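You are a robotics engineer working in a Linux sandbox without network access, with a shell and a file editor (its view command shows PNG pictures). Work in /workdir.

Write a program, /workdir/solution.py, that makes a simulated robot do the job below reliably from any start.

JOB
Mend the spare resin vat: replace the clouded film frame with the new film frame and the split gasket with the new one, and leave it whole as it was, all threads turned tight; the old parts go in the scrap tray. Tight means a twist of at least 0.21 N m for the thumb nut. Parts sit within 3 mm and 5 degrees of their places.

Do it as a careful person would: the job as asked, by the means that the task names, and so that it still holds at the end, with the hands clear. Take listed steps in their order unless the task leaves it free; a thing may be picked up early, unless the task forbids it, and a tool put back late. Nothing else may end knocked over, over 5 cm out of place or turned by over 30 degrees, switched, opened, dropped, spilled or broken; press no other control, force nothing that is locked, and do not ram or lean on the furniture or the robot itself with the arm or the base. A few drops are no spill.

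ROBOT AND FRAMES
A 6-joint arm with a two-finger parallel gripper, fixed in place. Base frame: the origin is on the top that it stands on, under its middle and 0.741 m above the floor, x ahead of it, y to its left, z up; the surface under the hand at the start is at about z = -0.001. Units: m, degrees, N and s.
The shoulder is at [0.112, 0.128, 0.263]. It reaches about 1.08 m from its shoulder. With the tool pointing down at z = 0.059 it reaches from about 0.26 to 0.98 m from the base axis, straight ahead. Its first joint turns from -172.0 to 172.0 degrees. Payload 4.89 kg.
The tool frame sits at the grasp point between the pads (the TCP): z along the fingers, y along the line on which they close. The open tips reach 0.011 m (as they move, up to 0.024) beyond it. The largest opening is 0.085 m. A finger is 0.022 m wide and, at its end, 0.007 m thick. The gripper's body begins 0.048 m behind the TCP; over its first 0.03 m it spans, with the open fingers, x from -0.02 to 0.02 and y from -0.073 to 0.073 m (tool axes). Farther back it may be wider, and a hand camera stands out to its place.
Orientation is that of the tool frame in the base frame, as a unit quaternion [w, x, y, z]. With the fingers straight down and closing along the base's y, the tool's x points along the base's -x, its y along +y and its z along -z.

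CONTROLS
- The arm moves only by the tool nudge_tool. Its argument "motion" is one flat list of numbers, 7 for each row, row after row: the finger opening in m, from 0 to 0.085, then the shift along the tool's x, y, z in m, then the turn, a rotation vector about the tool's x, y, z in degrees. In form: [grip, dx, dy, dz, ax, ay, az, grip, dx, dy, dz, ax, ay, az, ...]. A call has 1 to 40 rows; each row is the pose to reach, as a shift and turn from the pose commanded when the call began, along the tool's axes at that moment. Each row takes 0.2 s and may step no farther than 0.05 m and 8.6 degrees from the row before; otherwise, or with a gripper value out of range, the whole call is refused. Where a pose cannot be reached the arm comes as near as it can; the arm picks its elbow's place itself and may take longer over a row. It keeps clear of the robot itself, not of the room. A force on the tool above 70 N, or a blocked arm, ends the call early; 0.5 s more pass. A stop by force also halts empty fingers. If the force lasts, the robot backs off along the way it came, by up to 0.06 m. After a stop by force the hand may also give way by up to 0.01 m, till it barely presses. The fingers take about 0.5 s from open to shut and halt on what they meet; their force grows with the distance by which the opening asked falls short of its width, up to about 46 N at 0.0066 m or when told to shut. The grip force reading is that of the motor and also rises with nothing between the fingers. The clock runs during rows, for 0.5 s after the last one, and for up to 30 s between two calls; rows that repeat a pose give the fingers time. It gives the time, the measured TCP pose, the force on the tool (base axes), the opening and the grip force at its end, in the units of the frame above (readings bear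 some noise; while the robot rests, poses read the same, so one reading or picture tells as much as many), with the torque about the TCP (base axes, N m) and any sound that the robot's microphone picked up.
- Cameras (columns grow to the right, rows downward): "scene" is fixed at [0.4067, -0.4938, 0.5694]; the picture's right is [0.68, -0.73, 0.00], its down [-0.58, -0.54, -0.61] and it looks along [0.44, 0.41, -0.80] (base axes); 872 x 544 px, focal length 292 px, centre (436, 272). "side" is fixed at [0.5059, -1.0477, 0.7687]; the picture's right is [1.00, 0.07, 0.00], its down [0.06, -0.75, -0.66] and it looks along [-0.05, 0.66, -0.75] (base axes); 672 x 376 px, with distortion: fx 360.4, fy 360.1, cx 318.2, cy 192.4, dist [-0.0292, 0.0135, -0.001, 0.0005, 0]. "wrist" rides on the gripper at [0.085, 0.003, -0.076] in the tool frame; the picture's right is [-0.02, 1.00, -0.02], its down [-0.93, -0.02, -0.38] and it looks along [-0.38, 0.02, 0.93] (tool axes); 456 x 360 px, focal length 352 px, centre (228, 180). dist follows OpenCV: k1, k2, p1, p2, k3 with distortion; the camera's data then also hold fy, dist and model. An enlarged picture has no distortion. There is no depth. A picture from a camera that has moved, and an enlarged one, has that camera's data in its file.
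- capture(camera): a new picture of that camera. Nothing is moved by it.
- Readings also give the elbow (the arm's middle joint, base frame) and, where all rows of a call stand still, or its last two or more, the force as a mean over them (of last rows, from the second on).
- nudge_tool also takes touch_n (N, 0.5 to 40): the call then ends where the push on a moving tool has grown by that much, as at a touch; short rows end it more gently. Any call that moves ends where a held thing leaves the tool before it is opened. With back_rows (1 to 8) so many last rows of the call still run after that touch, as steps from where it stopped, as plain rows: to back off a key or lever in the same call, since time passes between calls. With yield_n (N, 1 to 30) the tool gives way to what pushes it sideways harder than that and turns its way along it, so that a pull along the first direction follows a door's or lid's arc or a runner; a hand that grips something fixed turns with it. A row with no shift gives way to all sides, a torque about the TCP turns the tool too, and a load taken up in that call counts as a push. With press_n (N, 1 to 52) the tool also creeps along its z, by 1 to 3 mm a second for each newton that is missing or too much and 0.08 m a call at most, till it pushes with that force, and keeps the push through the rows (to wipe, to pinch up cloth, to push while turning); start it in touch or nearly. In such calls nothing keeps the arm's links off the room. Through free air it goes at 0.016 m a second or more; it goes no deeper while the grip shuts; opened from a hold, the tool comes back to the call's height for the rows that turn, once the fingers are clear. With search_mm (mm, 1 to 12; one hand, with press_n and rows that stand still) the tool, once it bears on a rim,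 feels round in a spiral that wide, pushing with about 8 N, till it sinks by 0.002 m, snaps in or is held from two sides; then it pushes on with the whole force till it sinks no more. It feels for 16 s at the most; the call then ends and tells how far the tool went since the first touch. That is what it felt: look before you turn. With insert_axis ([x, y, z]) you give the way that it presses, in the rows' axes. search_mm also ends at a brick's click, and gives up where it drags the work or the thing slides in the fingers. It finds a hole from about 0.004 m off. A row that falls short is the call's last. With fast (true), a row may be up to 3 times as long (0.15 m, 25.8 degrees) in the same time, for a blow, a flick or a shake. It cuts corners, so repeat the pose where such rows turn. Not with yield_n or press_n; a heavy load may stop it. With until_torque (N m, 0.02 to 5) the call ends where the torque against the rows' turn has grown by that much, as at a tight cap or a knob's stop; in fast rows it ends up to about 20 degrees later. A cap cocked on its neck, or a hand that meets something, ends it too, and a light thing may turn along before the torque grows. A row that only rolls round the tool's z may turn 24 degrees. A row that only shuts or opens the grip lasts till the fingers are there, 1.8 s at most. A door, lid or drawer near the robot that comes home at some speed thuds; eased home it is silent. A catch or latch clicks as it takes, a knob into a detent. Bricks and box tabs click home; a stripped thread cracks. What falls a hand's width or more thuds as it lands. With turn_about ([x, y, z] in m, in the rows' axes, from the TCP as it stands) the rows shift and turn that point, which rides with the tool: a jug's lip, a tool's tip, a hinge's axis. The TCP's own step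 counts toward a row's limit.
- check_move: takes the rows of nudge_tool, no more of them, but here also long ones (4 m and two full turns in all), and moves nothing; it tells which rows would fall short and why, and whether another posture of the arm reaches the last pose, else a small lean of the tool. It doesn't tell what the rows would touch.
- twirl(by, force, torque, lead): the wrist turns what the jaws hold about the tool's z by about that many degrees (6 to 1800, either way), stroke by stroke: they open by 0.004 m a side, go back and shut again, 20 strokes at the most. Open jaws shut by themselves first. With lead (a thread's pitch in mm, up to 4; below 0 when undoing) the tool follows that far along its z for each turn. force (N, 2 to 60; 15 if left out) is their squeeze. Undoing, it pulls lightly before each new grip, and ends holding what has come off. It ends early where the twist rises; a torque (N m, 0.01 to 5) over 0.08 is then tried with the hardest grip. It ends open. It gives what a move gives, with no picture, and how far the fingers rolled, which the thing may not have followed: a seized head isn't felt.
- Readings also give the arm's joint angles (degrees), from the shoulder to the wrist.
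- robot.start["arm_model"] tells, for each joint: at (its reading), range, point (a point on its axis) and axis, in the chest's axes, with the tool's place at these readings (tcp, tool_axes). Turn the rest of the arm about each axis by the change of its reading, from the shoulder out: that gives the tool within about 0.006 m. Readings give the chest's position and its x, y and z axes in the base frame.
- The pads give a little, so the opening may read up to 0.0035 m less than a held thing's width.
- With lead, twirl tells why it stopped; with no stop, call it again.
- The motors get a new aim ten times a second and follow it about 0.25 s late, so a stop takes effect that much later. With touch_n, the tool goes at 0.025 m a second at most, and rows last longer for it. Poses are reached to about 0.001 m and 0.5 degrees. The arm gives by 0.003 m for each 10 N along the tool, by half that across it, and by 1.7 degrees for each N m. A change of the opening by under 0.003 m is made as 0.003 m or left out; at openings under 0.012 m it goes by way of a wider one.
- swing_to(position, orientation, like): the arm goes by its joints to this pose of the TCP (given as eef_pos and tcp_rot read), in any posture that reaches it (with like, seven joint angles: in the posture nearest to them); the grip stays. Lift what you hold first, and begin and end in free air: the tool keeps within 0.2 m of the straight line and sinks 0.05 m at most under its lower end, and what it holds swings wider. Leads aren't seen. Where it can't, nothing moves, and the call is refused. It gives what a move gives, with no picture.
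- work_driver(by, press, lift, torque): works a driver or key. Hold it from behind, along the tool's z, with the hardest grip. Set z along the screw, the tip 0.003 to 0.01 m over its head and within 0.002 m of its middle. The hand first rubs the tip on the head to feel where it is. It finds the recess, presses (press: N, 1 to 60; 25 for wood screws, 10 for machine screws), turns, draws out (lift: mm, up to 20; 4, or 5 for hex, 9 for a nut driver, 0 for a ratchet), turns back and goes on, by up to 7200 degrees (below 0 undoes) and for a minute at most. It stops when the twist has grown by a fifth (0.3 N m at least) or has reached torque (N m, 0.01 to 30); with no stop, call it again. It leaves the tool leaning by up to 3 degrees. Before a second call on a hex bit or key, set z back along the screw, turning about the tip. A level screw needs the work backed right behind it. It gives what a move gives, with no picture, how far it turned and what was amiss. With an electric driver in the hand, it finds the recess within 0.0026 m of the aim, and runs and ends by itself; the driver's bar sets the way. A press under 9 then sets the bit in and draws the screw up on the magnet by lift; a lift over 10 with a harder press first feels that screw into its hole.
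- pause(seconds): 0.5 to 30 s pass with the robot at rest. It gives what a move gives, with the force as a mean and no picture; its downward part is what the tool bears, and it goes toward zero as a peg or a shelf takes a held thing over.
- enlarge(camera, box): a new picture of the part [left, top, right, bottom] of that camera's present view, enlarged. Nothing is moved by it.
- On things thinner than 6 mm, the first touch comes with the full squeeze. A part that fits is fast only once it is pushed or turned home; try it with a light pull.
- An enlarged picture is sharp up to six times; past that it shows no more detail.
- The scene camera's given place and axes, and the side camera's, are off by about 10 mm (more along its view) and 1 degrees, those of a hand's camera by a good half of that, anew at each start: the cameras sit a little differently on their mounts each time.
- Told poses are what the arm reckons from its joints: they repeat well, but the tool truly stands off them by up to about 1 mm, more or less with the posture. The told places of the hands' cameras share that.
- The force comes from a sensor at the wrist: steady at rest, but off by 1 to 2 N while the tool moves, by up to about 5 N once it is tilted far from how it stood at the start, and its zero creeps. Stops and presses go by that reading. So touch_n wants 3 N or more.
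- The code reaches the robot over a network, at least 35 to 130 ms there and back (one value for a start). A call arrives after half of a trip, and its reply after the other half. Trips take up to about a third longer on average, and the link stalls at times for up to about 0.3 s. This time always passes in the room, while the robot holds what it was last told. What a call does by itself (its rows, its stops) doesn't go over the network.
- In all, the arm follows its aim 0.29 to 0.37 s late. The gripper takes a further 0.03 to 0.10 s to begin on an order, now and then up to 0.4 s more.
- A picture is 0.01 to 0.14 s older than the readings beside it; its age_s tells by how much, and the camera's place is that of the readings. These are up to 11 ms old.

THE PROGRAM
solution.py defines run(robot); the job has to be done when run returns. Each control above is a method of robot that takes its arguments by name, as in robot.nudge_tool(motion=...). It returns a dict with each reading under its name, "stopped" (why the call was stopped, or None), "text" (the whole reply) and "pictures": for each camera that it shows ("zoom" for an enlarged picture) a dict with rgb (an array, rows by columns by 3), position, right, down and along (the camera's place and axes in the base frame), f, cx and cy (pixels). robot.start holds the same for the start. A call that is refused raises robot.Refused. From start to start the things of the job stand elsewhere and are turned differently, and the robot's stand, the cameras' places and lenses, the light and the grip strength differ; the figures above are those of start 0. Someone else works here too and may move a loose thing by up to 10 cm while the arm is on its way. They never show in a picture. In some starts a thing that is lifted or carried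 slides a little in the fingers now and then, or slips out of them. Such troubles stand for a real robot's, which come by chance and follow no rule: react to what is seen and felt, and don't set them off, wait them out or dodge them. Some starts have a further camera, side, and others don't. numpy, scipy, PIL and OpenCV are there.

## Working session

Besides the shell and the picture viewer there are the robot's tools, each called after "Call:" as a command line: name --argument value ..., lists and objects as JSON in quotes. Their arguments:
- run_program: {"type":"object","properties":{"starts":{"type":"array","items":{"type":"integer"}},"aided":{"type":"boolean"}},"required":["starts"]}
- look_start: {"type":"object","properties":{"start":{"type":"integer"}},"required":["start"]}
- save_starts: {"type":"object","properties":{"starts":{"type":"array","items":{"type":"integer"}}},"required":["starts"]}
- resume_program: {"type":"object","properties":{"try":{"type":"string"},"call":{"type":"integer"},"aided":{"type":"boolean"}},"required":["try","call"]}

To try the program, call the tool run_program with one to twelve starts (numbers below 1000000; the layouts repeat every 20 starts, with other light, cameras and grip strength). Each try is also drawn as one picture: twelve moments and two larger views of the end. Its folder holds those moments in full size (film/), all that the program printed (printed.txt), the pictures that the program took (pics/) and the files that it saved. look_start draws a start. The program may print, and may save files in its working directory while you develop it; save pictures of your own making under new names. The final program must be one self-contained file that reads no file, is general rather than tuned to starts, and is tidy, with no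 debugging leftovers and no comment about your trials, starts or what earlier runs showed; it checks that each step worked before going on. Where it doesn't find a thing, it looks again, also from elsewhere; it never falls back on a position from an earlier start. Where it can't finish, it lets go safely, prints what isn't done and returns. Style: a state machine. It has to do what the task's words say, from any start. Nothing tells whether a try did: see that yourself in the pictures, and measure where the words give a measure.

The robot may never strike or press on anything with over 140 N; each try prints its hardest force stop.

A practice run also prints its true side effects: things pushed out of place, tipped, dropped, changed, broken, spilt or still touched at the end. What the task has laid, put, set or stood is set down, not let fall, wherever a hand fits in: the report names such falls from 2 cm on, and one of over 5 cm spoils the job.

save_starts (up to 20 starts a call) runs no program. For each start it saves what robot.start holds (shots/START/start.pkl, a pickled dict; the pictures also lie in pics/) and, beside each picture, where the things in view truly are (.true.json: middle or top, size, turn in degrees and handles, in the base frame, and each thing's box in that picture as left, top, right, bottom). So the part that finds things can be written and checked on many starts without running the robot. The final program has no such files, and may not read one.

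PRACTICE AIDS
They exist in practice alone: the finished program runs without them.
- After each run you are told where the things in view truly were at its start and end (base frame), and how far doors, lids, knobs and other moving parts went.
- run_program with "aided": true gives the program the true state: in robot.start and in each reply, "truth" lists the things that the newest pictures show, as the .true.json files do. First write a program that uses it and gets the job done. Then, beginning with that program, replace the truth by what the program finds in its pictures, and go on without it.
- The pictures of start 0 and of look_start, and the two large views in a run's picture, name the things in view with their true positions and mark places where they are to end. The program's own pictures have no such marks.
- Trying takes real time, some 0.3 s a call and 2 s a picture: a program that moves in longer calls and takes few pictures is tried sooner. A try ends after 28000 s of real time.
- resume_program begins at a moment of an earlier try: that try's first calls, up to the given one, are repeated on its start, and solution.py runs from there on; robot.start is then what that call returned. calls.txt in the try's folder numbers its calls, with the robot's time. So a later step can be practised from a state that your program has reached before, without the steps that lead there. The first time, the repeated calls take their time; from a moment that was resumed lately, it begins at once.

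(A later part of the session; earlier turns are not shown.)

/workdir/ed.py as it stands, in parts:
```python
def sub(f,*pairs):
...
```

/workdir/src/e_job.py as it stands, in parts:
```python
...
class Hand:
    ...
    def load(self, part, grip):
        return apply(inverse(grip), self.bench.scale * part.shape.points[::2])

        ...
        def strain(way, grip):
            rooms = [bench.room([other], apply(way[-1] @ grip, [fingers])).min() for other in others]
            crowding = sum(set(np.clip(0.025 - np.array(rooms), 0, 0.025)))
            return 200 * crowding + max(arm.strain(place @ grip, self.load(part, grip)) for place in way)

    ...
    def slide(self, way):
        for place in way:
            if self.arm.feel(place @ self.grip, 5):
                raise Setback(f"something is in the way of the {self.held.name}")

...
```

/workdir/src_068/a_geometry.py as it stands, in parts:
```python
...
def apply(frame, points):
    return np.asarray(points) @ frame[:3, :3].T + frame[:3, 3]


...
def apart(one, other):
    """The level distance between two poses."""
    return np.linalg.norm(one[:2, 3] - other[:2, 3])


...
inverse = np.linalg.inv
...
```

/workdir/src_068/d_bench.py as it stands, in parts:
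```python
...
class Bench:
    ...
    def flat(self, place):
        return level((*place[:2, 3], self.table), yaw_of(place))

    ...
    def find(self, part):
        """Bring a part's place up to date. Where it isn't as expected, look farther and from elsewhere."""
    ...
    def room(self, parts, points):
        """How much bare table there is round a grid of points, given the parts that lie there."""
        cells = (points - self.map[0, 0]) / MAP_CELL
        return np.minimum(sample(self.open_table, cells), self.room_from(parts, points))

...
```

View /workdir/tmp/m.png

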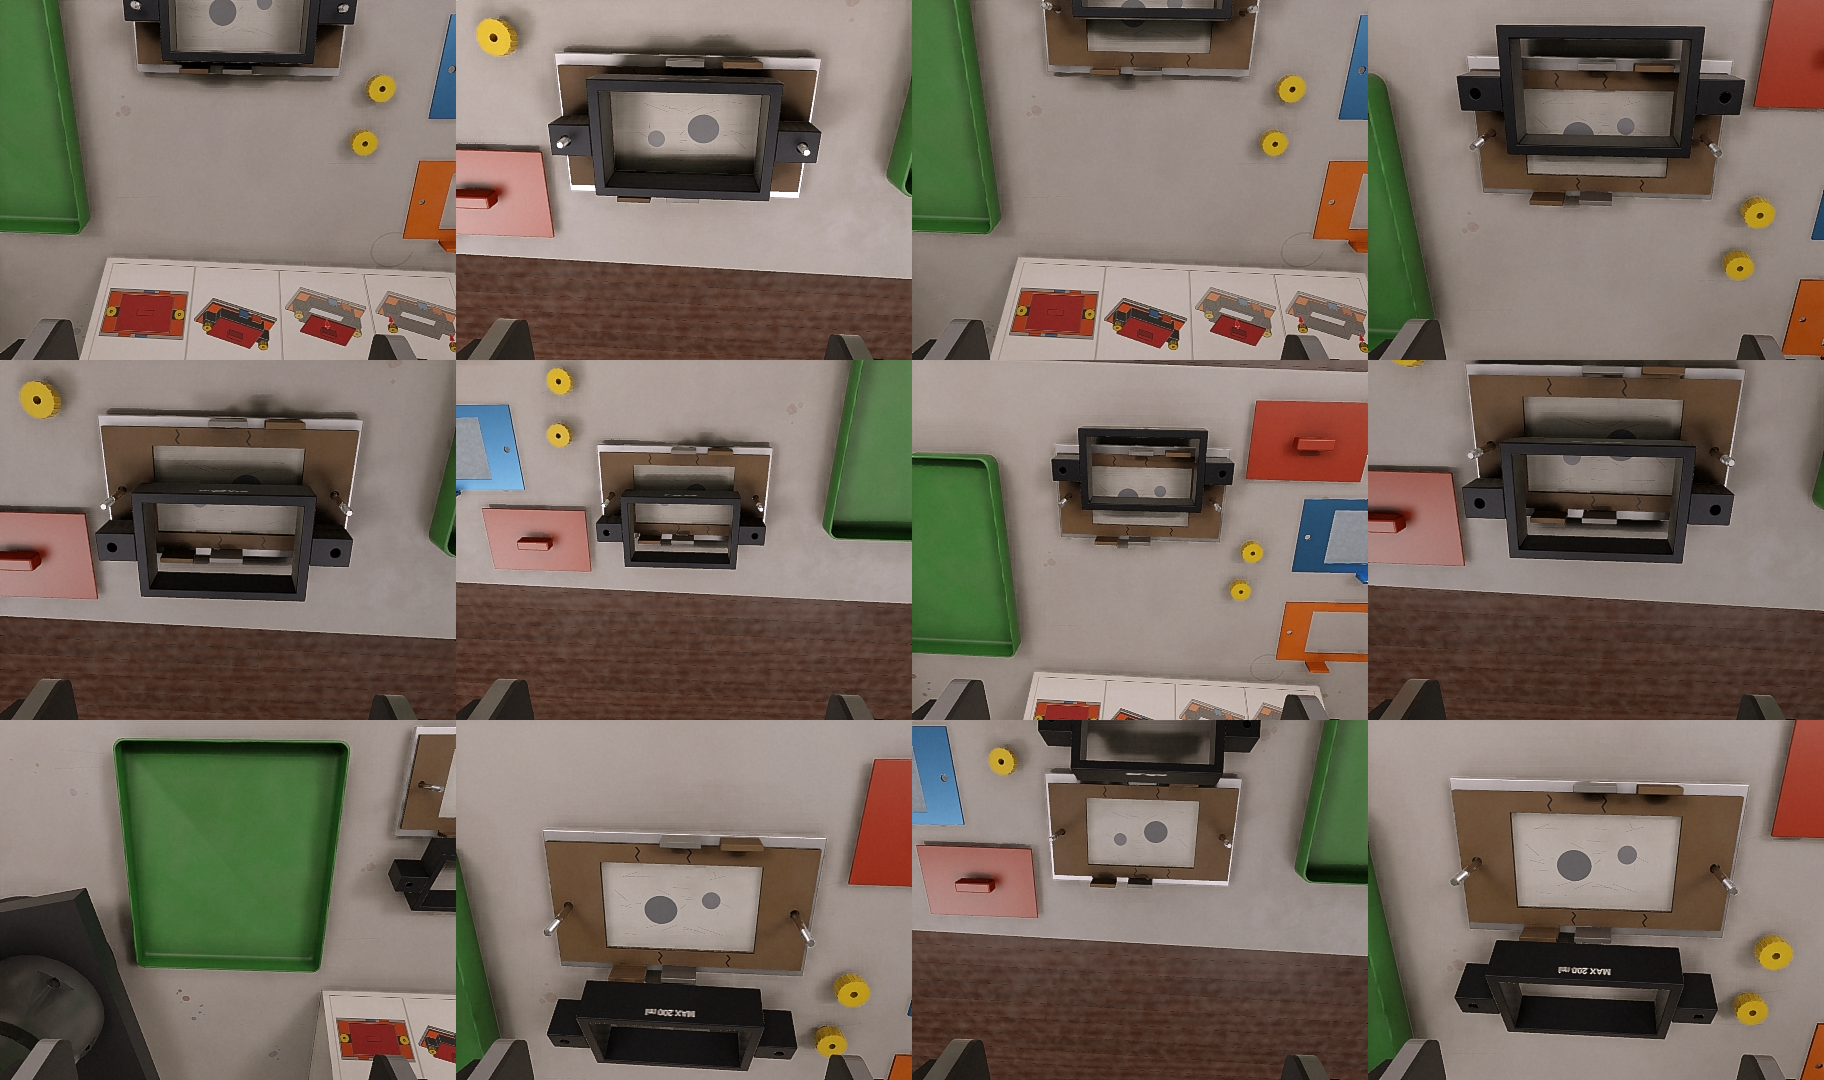

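```bash
cd /workdir && python3 - <<'E'
import glob,os
run='069_start334'
L=[l.strip() for l in open(f'runs/{run}/calls.txt')]
calls=[int(l.split()[0]) for l in L if 'capture' in l]
pics=sorted([p for p in glob.glob(f'runs/{run}/pics/*.png') if not os.path.basename(p).startswith('000')],key=lambda f:int(os.path.basename(f).split('_')[0]))
m=dict(zip(calls,pics))
for l in L:
    try: n=int(l.split()[0])
    except: print(l); continue
    if 280<=n<=365: print(l, os.path.basename(m.get(n,'')))
E
cat src/b_arm.py
```

```text
280 396.9 s capture 319_wrist.png
281 399.0 s check_move 
282 399.2 s check_move 
283 399.4 s check_move 
284 402.7 s nudge_tool 
285 403.8 s nudge_tool 
286 404.9 s pause 
287 407.3 s nudge_tool 
288 408.4 s nudge_tool 
289 409.3 s nudge_tool 
290 410.7 s nudge_tool 
291 426.3 s pause 
292 430.4 s nudge_tool 
293 431.5 s nudge_tool 
294 432.4 s nudge_tool 
295 432.7 s check_move 
296 436.1 s nudge_tool 
297 436.2 s capture 337_wrist.png
298 436.4 s check_move 
299 437.9 s nudge_tool 
300 438.0 s capture 340_wrist.png
301 438.2 s check_move 
302 443.4 s nudge_tool 
303 444.7 s nudge_tool 
304 444.8 s capture 344_wrist.png
305 445.1 s check_move 
306 446.6 s nudge_tool 
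307 446.7 s capture 347_wrist.png
308 446.9 s check_move 
309 452.0 s nudge_tool 
310 453.1 s nudge_tool 
311 453.3 s capture 352_wrist.png
312 454.7 s check_move 
313 456.3 s nudge_tool 
314 456.4 s capture 355_wrist.png
315 456.6 s check_move 
316 461.7 s nudge_tool 
317 462.9 s nudge_tool 
318 463.0 s capture 359_wrist.png
319 465.8 s check_move 
320 466.0 s check_move 
321 466.1 s check_move 
322 469.4 s nudge_tool 
323 470.5 s nudge_tool 
324 471.6 s pause 
325 474.0 s nudge_tool 
326 475.1 s nudge_tool 
327 476.0 s nudge_tool 
328 477.4 s nudge_tool 
329 493.0 s pause 
330 497.3 s nudge_tool 
331 497.5 s check_move 
332 499.1 s nudge_tool 
333 503.4 s nudge_tool 
334 504.6 s nudge_tool 
335 506.6 s nudge_tool 
336 508.7 s nudge_tool 
337 510.0 s nudge_tool 
338 511.6 s nudge_tool 
339 512.9 s nudge_tool 
340 513.1 s check_move 
341 516.4 s nudge_tool 
342 516.5 s capture 385_wrist.png
343 516.7 s check_move 
344 520.1 s nudge_tool 
345 520.2 s capture 388_wrist.png
346 520.6 s check_move 
347 523.9 s nudge_tool 
348 524.0 s capture 391_wrist.png
349 524.2 s check_move 
350 529.4 s nudge_tool 
351 530.5 s nudge_tool 
352 530.6 s capture 396_wrist.png
353 530.8 s check_move 
354 532.4 s nudge_tool 
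355 532.5 s capture 399_wrist.png
356 532.7 s check_move 
357 537.8 s nudge_tool 
358 539.2 s nudge_tool 
359 539.3 s capture 403_wrist.png
360 539.9 s check_move 
361 541.4 s nudge_tool 
362 541.5 s capture 406_wrist.png
363 541.8 s check_move 
364 546.9 s nudge_tool 
365 548.0 s nudge_tool 


# ---------------------------------------------------------------------------- arm

SHOULDER = np.array([0.06, 0.0, 0.263])
UPPER_ARM, FOREARM, WRIST_OFFSET, WRIST_LINK, HAND_LENGTH = 0.425, 0.392, 0.134, 0.1, 0.242
ROLL_LIMIT = 168
MAX_ROWS = 40
WIDE_OPEN = 0.085
FINGERTIP = 0.0245
HAND_BALLS = np.array([  # x, y, z in the tool frame, and radius
    (0, 0.03, -0.035, 0.022), (0, -0.03, -0.035, 0.022), (0, 0.04, -0.07, 0.03),
    (0, -0.04, -0.07, 0.03), (0, 0, -0.11, 0.045), (0, 0, -0.17, 0.045),
    (0.095, 0, -0.095, 0.035), (-0.055, 0, -0.13, 0.03), (0, 0, 0.005, 0.012)])
STAND = cKDTree(lattice(np.linspace(-0.155, 0.155, 32), np.linspace(-0.215, 0.135, 36), np.linspace(0.06, 0.1, 5)))


class Posture:
    """How the arm stands, elbow up, when the tool is at a pose."""

    def __init__(self, tool):
        self.tool = tool
        along = tool[:3, 2]
        self.wrist = tool[:3, 3] - HAND_LENGTH * along
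        x, y, _ = self.wrist - SHOULDER
        swing = np.arctan2(y, x) - np.arcsin(min(1, WRIST_OFFSET / np.hypot(x, y)))
        self.left = np.array([-np.sin(swing), np.cos(swing), 0])
        back = unit(np.cross(self.left, along))
        self.knuckle = self.wrist + WRIST_LINK * back
        self.forearm_end = self.knuckle - WRIST_OFFSET * self.left
        self.stretch = np.linalg.norm(self.forearm_end - SHOULDER)
        self.ahead = np.cross(self.left, UP) @ (self.forearm_end - SHOULDER)
        self.swing = np.degrees(swing)
        self.roll = np.degrees(np.arctan2(np.cross(back, tool[:3, 0]) @ along, back @ tool[:3, 0]))

    @property
    def possible(self):
        return 0.15 < self.stretch < 0.808 and self.ahead > 0.09 and abs(self.roll) < ROLL_LIMIT + 3

    def clearance(self, obstacles):
        """The least gap between hand, wrist or forearm and a tree of obstacle points."""
        line = unit(self.forearm_end - SHOULDER)
        out = (UPPER_ARM ** 2 - FOREARM ** 2 + self.stretch ** 2) / (2 * self.stretch)
        rise = np.sqrt(max(0, UPPER_ARM ** 2 - out ** 2))
        elbow = SHOULDER + out * line + rise * np.cross(line, self.left)
        links = np.vstack([np.linspace(elbow, self.forearm_end, 9),
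                           np.linspace(self.forearm_end, self.knuckle, 4), self.wrist])
        centres = np.vstack([apply(self.tool, HAND_BALLS[:, :3]), links])
        radii = np.append(HAND_BALLS[:, 3], np.full(len(links), 0.06))
        return np.min(obstacles.query(centres)[0] - radii)


def hanging(place, roll):
    """The tool pointing down at a place, with the wrist at this roll."""
    tool = pose(place) @ HAND_DOWN
    return tool @ yawed(roll - Posture(tool).roll)


def outward(frame):
    """The level direction from the robot's axis to a pose."""
    return unit((frame[:3, 3] - SHOULDER) * (1, 1, 0))


def within_reach(tool):
    """The pose, shifted towards or away from the robot's axis till the arm gets there."""
    for _ in range(30):
        posture = Posture(tool)
        if posture.stretch < 0.8 and posture.ahead > 0.13:
            break
        tool = pose(outward(tool) * (-0.01 if posture.stretch > 0.5 else 0.01)) @ tool
    return tool


def line(start, goal, step=0.04, turn_step=8):
    """Poses on the straight way from start to goal."""
    shift, turn = goal[:3, 3] - start[:3, 3], turn_of(inverse(start) @ goal)
    count = int(max(np.linalg.norm(shift) / step, np.linalg.norm(turn) / turn_step)) + 1
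    return [pose(shift * t) @ start @ pose(turn=turn * t) for t in np.arange(1, count + 1) / count]


def arc(start, goal, step=0.04, turn_step=7.5):
    """Poses on a way round the robot's axis on which the wrist's roll stays in its range."""
    first, last = Posture(start), Posture(goal)
    change = goal @ inverse(start)
    rough = (last.swing - last.roll) - (first.swing - first.roll)
    twist = np.degrees(np.arctan2(change[1, 0] - change[0, 1], change[0, 0] + change[1, 1]))
    twist = rough + wrap(twist - rough)
    lean = turn_of(yawed(-twist) @ change)
    ends = [frame[:3, 3] - SHOULDER for frame in (start, goal)]
    a, b = [np.array([np.hypot(x, y), np.arctan2(y, x), z]) for x, y, z in ends]
    length = np.linalg.norm((b - a) * (1, max(a[0], b[0]), 1))
    count = int(max(length / step, np.hypot(twist, np.linalg.norm(lean)) / turn_step)) + 1
    way = []
    for t in np.arange(1, count + 1) / count:
        radius, bearing, z = a + t * (b - a)
        frame = yawed(t * twist) @ pose(turn=t * lean) @ start
        frame[:3, 3] = SHOULDER + (radius * np.cos(bearing), radius * np.sin(bearing), z)
        way.append(frame)
    return way


class Arm:
    """Moves the tool through poses of the base frame and keeps the latest reading."""

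    def __init__(self, robot):
        self.robot = robot
        self.reading = robot.start
        self.aim = self.pose
        self.opening = min(WIDE_OPEN, robot.start["width"])
        self.obstacles = STAND

    @property
    def pose(self):
        w, x, y, z = self.reading["tcp_rot"]
        return pose(self.reading["eef_pos"], Rotation.from_quat([x, y, z, w]).as_rotvec(degrees=True))

    @property
    def width(self):
        return self.reading["width"]

    @property
    def roll(self):
        return self.reading["joint angles"][-1]

    @property
    def twist(self):
        """The torque against a clockwise turn of the tool."""
        return -self.pose[:3, 2] @ self.reading["wrist_torque"]

    def gap(self, tool, load=None, obstacles=None):
        """The least gap between the obstacles and the arm or a load, given as points of the tool."""
        obstacles = obstacles or self.obstacles
        gap = Posture(tool).clearance(obstacles)
        return gap if load is None else min(gap, obstacles.query(apply(tool, load))[0].min())

    def strain(self, tool, load=None):
        """How unwelcome a pose is: zero when at ease, infinite when impossible."""
        posture = Posture(tool)
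        if not posture.possible or self.gap(tool, load, STAND) < 0.007:
            return np.inf
        return (100 * max(0, 0.035 - self.gap(tool, load)) + max(0, abs(posture.roll) - 150) / 20
                + 60 * max(0, posture.stretch - 0.785, 0.15 - posture.ahead, 2 * (0.175 - posture.stretch)))

    def rows(self, poses):
        rows, before = [], np.zeros(3)
        for frame in poses:
            step = inverse(self.aim) @ frame
            turn = turn_of(step)
            if np.linalg.norm(turn - before) > 180:
                turn += 360 * unit(-turn if np.linalg.norm(turn) > 60 else before)
            rows += [self.opening, *step[:3, 3], *turn]
            before = turn
        return [float(value) for value in rows]

    def route(self, goal, load=None, further=()):
        """The lowest way to a goal that is clear and within reach, as are any further poses; or None."""
        wanted = min(0.03, self.gap(self.aim, load), self.gap(goal, load)) - 0.005
        options = []
        for height in (0, 0.2, 0.3, 0.4):
            first, last = [within_reach(raised(end, height - end[2, 3])) if end[2, 3] < height else end
                           for end in (self.aim, goal)]
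            corners = [self.aim, first, *map(within_reach, arc(first, last)[:-1]), last, goal]
            way = [tool for a, b in zip(corners, corners[1:]) if a is not b for tool in line(a, b, 0.046)]
            if min(self.gap(tool, load, STAND) for tool in way) > min(0.007, wanted):
                options.append((max(0, wanted - min(self.gap(tool, load) for tool in way)), way))
        for _, way in cheapest(options):
            stride = 1 + len(way) // (MAX_ROWS - len(further))
            reply = self.robot.check_move(motion=self.rows(way[::-stride][::-1] + list(further)))
            if not reply.get("would fall short"):
                return way
        return None

    def follow(self, poses, **options):
        """Go through the poses. Returns whether a touch or twist that was asked for came first."""
        for first in range(0, len(poses), 22):
            part = poses[first:first + 22]
            self.reading = self.robot.nudge_tool(motion=self.rows(part), **options)
            stopped = self.reading["stopped"]
            if "out of reach" in self.reading["text"]:
                self.aim = self.pose
                raise Setback("the arm fell short")
            if stopped or "press_n" in options:
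                self.aim = self.pose
                if stopped and (not options or "left the tool" in stopped):
                    raise Setback(stopped)
                return True
            miss = inverse(part[-1]) @ self.pose
            trust = 0.3 if np.linalg.norm(self.reading["contact_force"]) < 2 else 0
            self.aim = part[-1] @ pose(trust * miss[:3, 3], trust * turn_of(miss))
        return False

    def go(self, goal, step=0.04, **options):
        return self.follow(line(self.aim, goal, step), **options)

    def feel(self, goal, force, near=0.0):
        """Go gently towards a goal till the way is barred. Returns whether it was.

        A touch farther than near from the goal counts only if the tool then gets no further.
        """
        stops = []
        while self.go(goal, 0.004, touch_n=force):
            stops.append(np.linalg.norm((goal - self.pose)[:3, 3]))
            if stops[-1] < near or len(stops) > 1 and stops[-1] > stops[-2] - 0.001:
                return True
        return False

    def travel(self, goal, load=None):
        way = self.route(goal, load)
        if not way:
            raise Setback("the arm cannot get there")
        self.follow(way)

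    def roll_to(self, roll, lead=0.0, step=23.5, **options):
        """Roll the wrist, advancing by the lead with each full turn."""
        turn = roll - self.roll
        turns = np.linspace(0, turn, int(abs(turn) / step) + 2)[1:]
        return self.follow([self.aim @ level(UP * lead * t / 360, t) for t in turns], **options)

    def grip(self, opening):
        self.opening = opening
        self.follow([self.aim])
        return self.width

    def force(self, seconds=0.5):
        """The mean force on the tool at rest."""
        self.reading = self.robot.pause(seconds=seconds)
        return np.array(self.reading.get("mean force", self.reading["contact_force"]))
```

```bash
cd /workdir && cat build.py && cat devsrc/* | head -150
```

```text
"""build.py final | build.py [stop=N] [resume=runs/X/state_N.pkl] [extra=file]"""
import sys,glob,base64,zlib
a=dict(x.split('=') for x in sys.argv[1:] if '=' in x)
s=''.join(open(f).read() for f in sorted(glob.glob('/workdir/src/*.py')))
if 'final' not in sys.argv:
    R=[(int(r.split('_')[-1][:-4]),base64.b64encode(zlib.compress(open(r,'rb').read()))) for r in a.get('resume','').split(',') if r]
    s+=f"\n\nSTOP={a.get('stop',0)}; STEPS={a.get('steps',0)}; CALL0=0; CHEAT={a.get('cheat',0)}\nRESUME={R!r}\n"
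    s+=open(a['extra']).read() if 'extra' in a else "def EXTRA(job): job.run()\n"
    s+=open('/workdir/devsrc/wrap.py').read()
open('/workdir/solution.py','w').write(s); compile(s,'solution.py','exec'); print(len(s.split('\n')),'lines')


# ===== development wrapper (not part of the final program)
import pickle, zlib, base64, time, traceback, io
np.set_printoptions(suppress=True, precision=4, linewidth=200)
_L = open('log.txt', 'w', buffering=1); _T = {}; _S = {'n': CALL0, 'clock': 0}
def log(*a): print(f"[{_S['n']} {_S['clock']:.0f}s]", *a, file=_L)
def _p(f): return None if f is None else f"({f[0,3]*1000:.1f},{f[1,3]*1000:.1f},{f[2,3]*1000:.1f} y{yaw_of(f):.1f} t{min(tilt_of(f),180-tilt_of(f)):.1f})"
class Spy:
    def __init__(s, r): s._r = r; s.start = r.start; s.Refused = r.Refused
    def __getattr__(s, k):
        f = getattr(s._r, k)
        def g(**kw):
            _S['n'] += 1
            try: r = f(**kw)
            except s._r.Refused as e: log('REFUSED', k, e); raise
            _S['clock'] = r.get('clock', _S['clock'])
            if r.get('truth') and k == 'capture':
                for n in {t['name'] for t in r['truth']}: _T[n] = [t for t in r['truth'] if t['name'] == n]
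            if k in ('nudge_tool', 'pause'):
                o = {a: b for a, b in kw.items() if a not in ('motion', 'insert_axis')}
                extra = [l for l in r['text'].split('\n') if l.split(':')[0] not in ('clock','eef_pos','tcp_rot','contact_force','mean force','wrist_torque','width','grip_force','joint angles','elbow','chest position','chest axes') and not l.startswith(('stopped', 'joints allow'))]
                log('    .', k[0], len(kw.get('motion', ())) // 7, o or '', r['eef_pos'], 'j6', r['joint angles'][-1], 'F', r.get('mean force', r['contact_force']), 'T', r['wrist_torque'], 'w', r['width'], (r['stopped'] or '')[:70], ' '.join(extra)[:200])
            if k == 'check_move' and r.get('would fall short'): log('    short', str(r['would fall short'])[:160])
            return r
        return g
_N = {'carrier': 'vat carrier', 'clouded frame': 'clouded film frame', 'new frame': 'new film frame'}
def _err(b, part):
    ts = [t for t in _T.get(_N.get(part.name, part.name), []) if 'centre' in t]
    if not ts: return ''
    c = apply(part.place, (0, 0, b.scale * part.shape.height / 2)); t = min(ts, key=lambda t: np.linalg.norm(c - t['centre']))
    return f"ERR {((c - t['centre']) * 1000).round(1)} yaw {wrap(yaw_of(part.place) - t['yaw'], 180):.1f} truetilt {t['tilt']}"
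def _hook(cls, name, after=None, before=None):
    f = getattr(cls, name) if isinstance(cls, type) else globals()[name]
    def g(*a, **k):
        if before: before(*a)
        try: r = f(*a, **k)
        except Setback as e:
            if cls is Job: log('SETBACK', name, e); _S.setdefault('sb', []).append(f"{_S['n']}:{str(e)[:50]}")
            raise
        if after: after(r, *a)
        return r
    g.__name__ = name
    if isinstance(cls, type): setattr(cls, name, g)
    else: globals()[name] = g
_CL = {c.__name__: c for c in (Job, Arm, Bench, Hand, Part, Shape, Solid, View)}
_SH = {k: v for k, v in list(globals().items()) if isinstance(v, Shape)}
class _P(pickle.Pickler):
    def persistent_id(s, o):
        if isinstance(o, Spy): return 'robot'
        if isinstance(o, State): return o.name
        if isinstance(o, Exception): return 'robot'
        if isinstance(o, type) and _CL.get(o.__name__) is o: return o.__name__
        if isinstance(o, Shape): return [k for k, v in _SH.items() if v is o][0]
def _state(job, *a):
    log('STATE', job.pending.value); _P(open(f"state_{_S['n']}.pkl", 'wb')).dump(job)
for _n in ('survey', 'take_off', 'free_vat', 'scrap', 'put_on', 'screw_on', 'return_vat', 'inspect'):
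    if hasattr(Job, _n): _hook(Job, _n, before=_state)
_hook(Job, 'recover', before=lambda *a: log('RECOVER'))
_hook(Bench, 'find', lambda r, b, p: log(' found', p.name, _p(p.place), _err(b, p)))
_hook(Bench, 'find_tray', lambda r, b: log(' tray', _p(b.tray), _T.get('scrap tray')))
_hook(Bench, 'survey', lambda r, b: log(' survey s', round(b.scale, 4), 'table', round(b.table, 4), 'E', _p(b.mount_error), 'leaflet', len(b.leaflet) and b.leaflet.mean(0), [(t['centre'], t['size']) for t in _T.get('leaflet', [])], [(t['size'], t['foot_top_z']) for t in _T.get('new gasket', [])], *[f"\n      {p.name} {_p(p.place)} {_err(b, p)}" for p in (b.carrier, b.cover, *b.spares)]))
_hook(Hand, 'plan', lambda r, h, p, *a: log(' plan', p.name, 'grip', _p(r[0]), 'goal', _p(r[1]), 'strain', [round(h.arm.strain(x @ r[0]), 2) for x in (p.place, r[1])]))
_hook(Hand, 'lower', lambda r, h, *g: log(' lowered', h.held.name, round(r * 1000, 1)))
_hook(Hand, 'swing', lambda r, h: log(' swing', r))
_hook(None, 'fit', lambda r, sh, s, f, vs, *a: log('   fit', sh.colour, len(vs), _p(r[0]), 'scale', r[1][:2], 'sup', round(r[3], 2)))
_hook(None, 'spot', lambda r, sh, *a: log('   spot', sh.colour, [(round(float(x), 2), _p(f)) for x, f in r[:2]]))
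_match = Bench.match
def _m(b, part, views, radius, heights, free=()):
    r = _match(b, part, views, radius, heights, free)
    ts = [t for t in _T.get(_N.get(part.name, part.name), []) if 'centre' in t]
    c = apply(part.place, (0, 0, b.scale * part.shape.height / 2)); t = min(ts, key=lambda t: np.linalg.norm(c - t['centre'])) if ts else None
    pickle.dump(dict(i=b.parts.index(part), places=[p.place for p in b.parts], stack=[b.parts.index(p) for p in b.stack], scale=b.scale, table=b.table, radius=radius, heights=heights, free=free, truth=t,
        views=[(v.rgb.astype(np.float16), v.valid.astype(np.uint8), v.frame, v.lens) for v in views]), open(f"case_{_S['n']}.pkl", 'wb'))
    if CHEAT and t and not free and np.linalg.norm(c - t['centre']) < 0.02 and (r is None or np.linalg.norm((apply(r, (0, 0, b.scale * part.shape.height / 2)) - t['centre'])[:2]) > 0.004):
        log('CHEAT', part.name); _S.setdefault('sb', []).append(f"{_S['n']}:CHEAT {part.name}")
        return pose((t['centre'] - c) * [1, 1, 0]) @ part.place @ yawed(0 if part.shape.round else wrap(t['yaw'] - yaw_of(part.place), 180))
    return r
Bench.match = _m
def run(robot):
    spy = Spy(robot)
    class U(pickle.Unpickler):
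        def persistent_load(s, k): return spy if k == 'robot' else _CL.get(k) or State.__members__.get(k) or _SH[k]
    try:
        jobs = [(n, U(io.BytesIO(zlib.decompress(base64.b64decode(r)))).load()) for n, r in RESUME] or [(0, Job(spy))]
        _S['n'], job = min(jobs, key=lambda j: abs(j[1].arm.reading['clock'] - robot.start.get('clock', 0)) if 'clock' in robot.start else np.linalg.norm((j[1].arm.pose @ j[1].bench.mount)[:3, 3] - robot.start['pictures']['wrist']['position']))
        if STEPS or STOP:
            k = list(job.steps); k = k[(STOP or k.index(job.pending) + STEPS) - 1]; job.steps[k] = (job.steps[k][0], State.MENDED)
        EXTRA(job)
    except Exception:
        log(traceback.format_exc()); print(traceback.format_exc()[-400:])
    print(_S.get('sb', ''))
```

```bash
cd /workdir && cat > tmp/e70.py <<'E'
from ed import sub
sub('d', ('''    def settle_vat(self):''', '''    def loosen(self, part):
        """Note that a part no longer lies in the vat or under it."""
        for group in (self.stack, self.spares):
            if part in group:
                group.remove(part)

    def settle_vat(self):'''))
sub('e',
 ('''        self.tare = 0.0

''', '''        self.tare = 0.0
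        self.mishaps = []

'''),
 ('''        With near, the fingers should end close to that place.
''', '''        The fingers shun crowded spots and those of earlier mishaps. With near, they should end close to that place.
'''),
 ('''            rooms = [bench.room([other], apply(way[-1] @ grip, [fingers])).min() for other in others]
            crowding = sum(set(np.clip(0.025 - np.array(rooms), 0, 0.025)))
            return 200 * crowding + max(arm.strain(place @ grip, self.load(part, grip)) for place in way)
''', '''            tool = way[-1] @ grip
            rooms = {bench.room([other], apply(tool, [fingers])).min() for other in others}
            return (sum(np.interp(room, (0, 0.025), (5, 0)) for room in rooms)
                    + 1.5 * sum(apart(tool, mishap) < 0.02 for mishap in self.mishaps)
                    + max(arm.strain(place @ grip, self.load(part, grip)) for place in way))
'''),
 ('''        arm, bench = self.arm, self.bench
        place, force = arm.aim @ inverse(grip), 10 if part is bench.body else 7
''', '''        arm, bench = self.arm, self.bench
        self.held, self.grip = part, grip
        place, force = arm.aim @ inverse(grip), 10 if part is bench.body else 7
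'''),
 ('''        if part in bench.stack and bench.stack[bench.stack.index(part) - 1] in bench.worn:
''', '''        if part in (bench.body, bench.old_gasket) and bench.old_frame in bench.stack:
'''),
 ('''        self.held, self.grip = part, grip
        for group in (bench.stack, bench.spares):
            if part in group:
                group.remove(part)
        self.slide(way_out)
''', '''        bench.loosen(part)
        self.slide(way_out)
'''),
 ('''        hand, part = self.hand, self.hand.held
        if part:
            part.place = self.bench.flat(self.arm.pose @ inverse(hand.grip))
''', '''        bench, hand, part = self.bench, self.hand, self.hand.held
        hand.mishaps.append(self.arm.pose)
        if part and part not in bench.stack:
            part.place = bench.flat(self.arm.pose @ inverse(hand.grip))
'''),
 ('''            if part:
                self.bench.find(part)
''', '''            if part:
                bench.loosen(part)
                bench.find(part)
'''),
 ('''                bench.stack = [part for part in bench.stack if part is not nut]
''', '''                bench.loosen(nut)
'''))
E
PYTHONPATH=. python3 tmp/e70.py && grep -n "def apart" -A4 src/a_geometry.py && diff -r src src_068 | head -90; python3 build.py
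```

```text
77:def apart(one, other):
78-    """The level distance between two poses."""
79-    return np.linalg.norm(one[:2, 3] - other[:2, 3])
80-
81-
diff -r src/d_bench.py src_068/d_bench.py
53,58d52
<     def loosen(self, part):
<         """Note that a part no longer lies in the vat or under it."""
<         for group in (self.stack, self.spares):
<             if part in group:
<                 group.remove(part)
< 
diff -r src/e_job.py src_068/e_job.py
18d17
<         self.mishaps = []
54c53
<         The fingers shun crowded spots and those of earlier mishaps. With near, they should end close to that place.
---
>         With near, the fingers should end close to that place.
57,61c56,58
<             tool = way[-1] @ grip
<             rooms = {bench.room([other], apply(tool, [fingers])).min() for other in others}
<             return (sum(np.interp(room, (0, 0.025), (5, 0)) for room in rooms)
<                     + 1.5 * sum(apart(tool, mishap) < 0.02 for mishap in self.mishaps)
<                     + max(arm.strain(place @ grip, self.load(part, grip)) for place in way))
---
>             rooms = [bench.room([other], apply(way[-1] @ grip, [fingers])).min() for other in others]
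>             crowding = sum(set(np.clip(0.025 - np.array(rooms), 0, 0.025)))
>             return 200 * crowding + max(arm.strain(place @ grip, self.load(part, grip)) for place in way)
96d92
<         self.held, self.grip = part, grip
104c100
<         if part in (bench.body, bench.old_gasket) and bench.old_frame in bench.stack:
---
>         if part in bench.stack and bench.stack[bench.stack.index(part) - 1] in bench.worn:
111c107,110
<         bench.loosen(part)
---
>         self.held, self.grip = part, grip
>         for group in (bench.stack, bench.spares):
>             if part in group:
>                 group.remove(part)
362,365c361,363
<         bench, hand, part = self.bench, self.hand, self.hand.held
<         hand.mishaps.append(self.arm.pose)
<         if part and part not in bench.stack:
<             part.place = bench.flat(self.arm.pose @ inverse(hand.grip))
---
>         hand, part = self.hand, self.hand.held
>         if part:
>             part.place = self.bench.flat(self.arm.pose @ inverse(hand.grip))
373,374c371
<                 bench.loosen(part)
<                 bench.find(part)
---
>                 self.bench.find(part)
559c556
<                 bench.loosen(nut)
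---
>                 bench.stack = [part for part in bench.stack if part is not nut]
1669 lines
```

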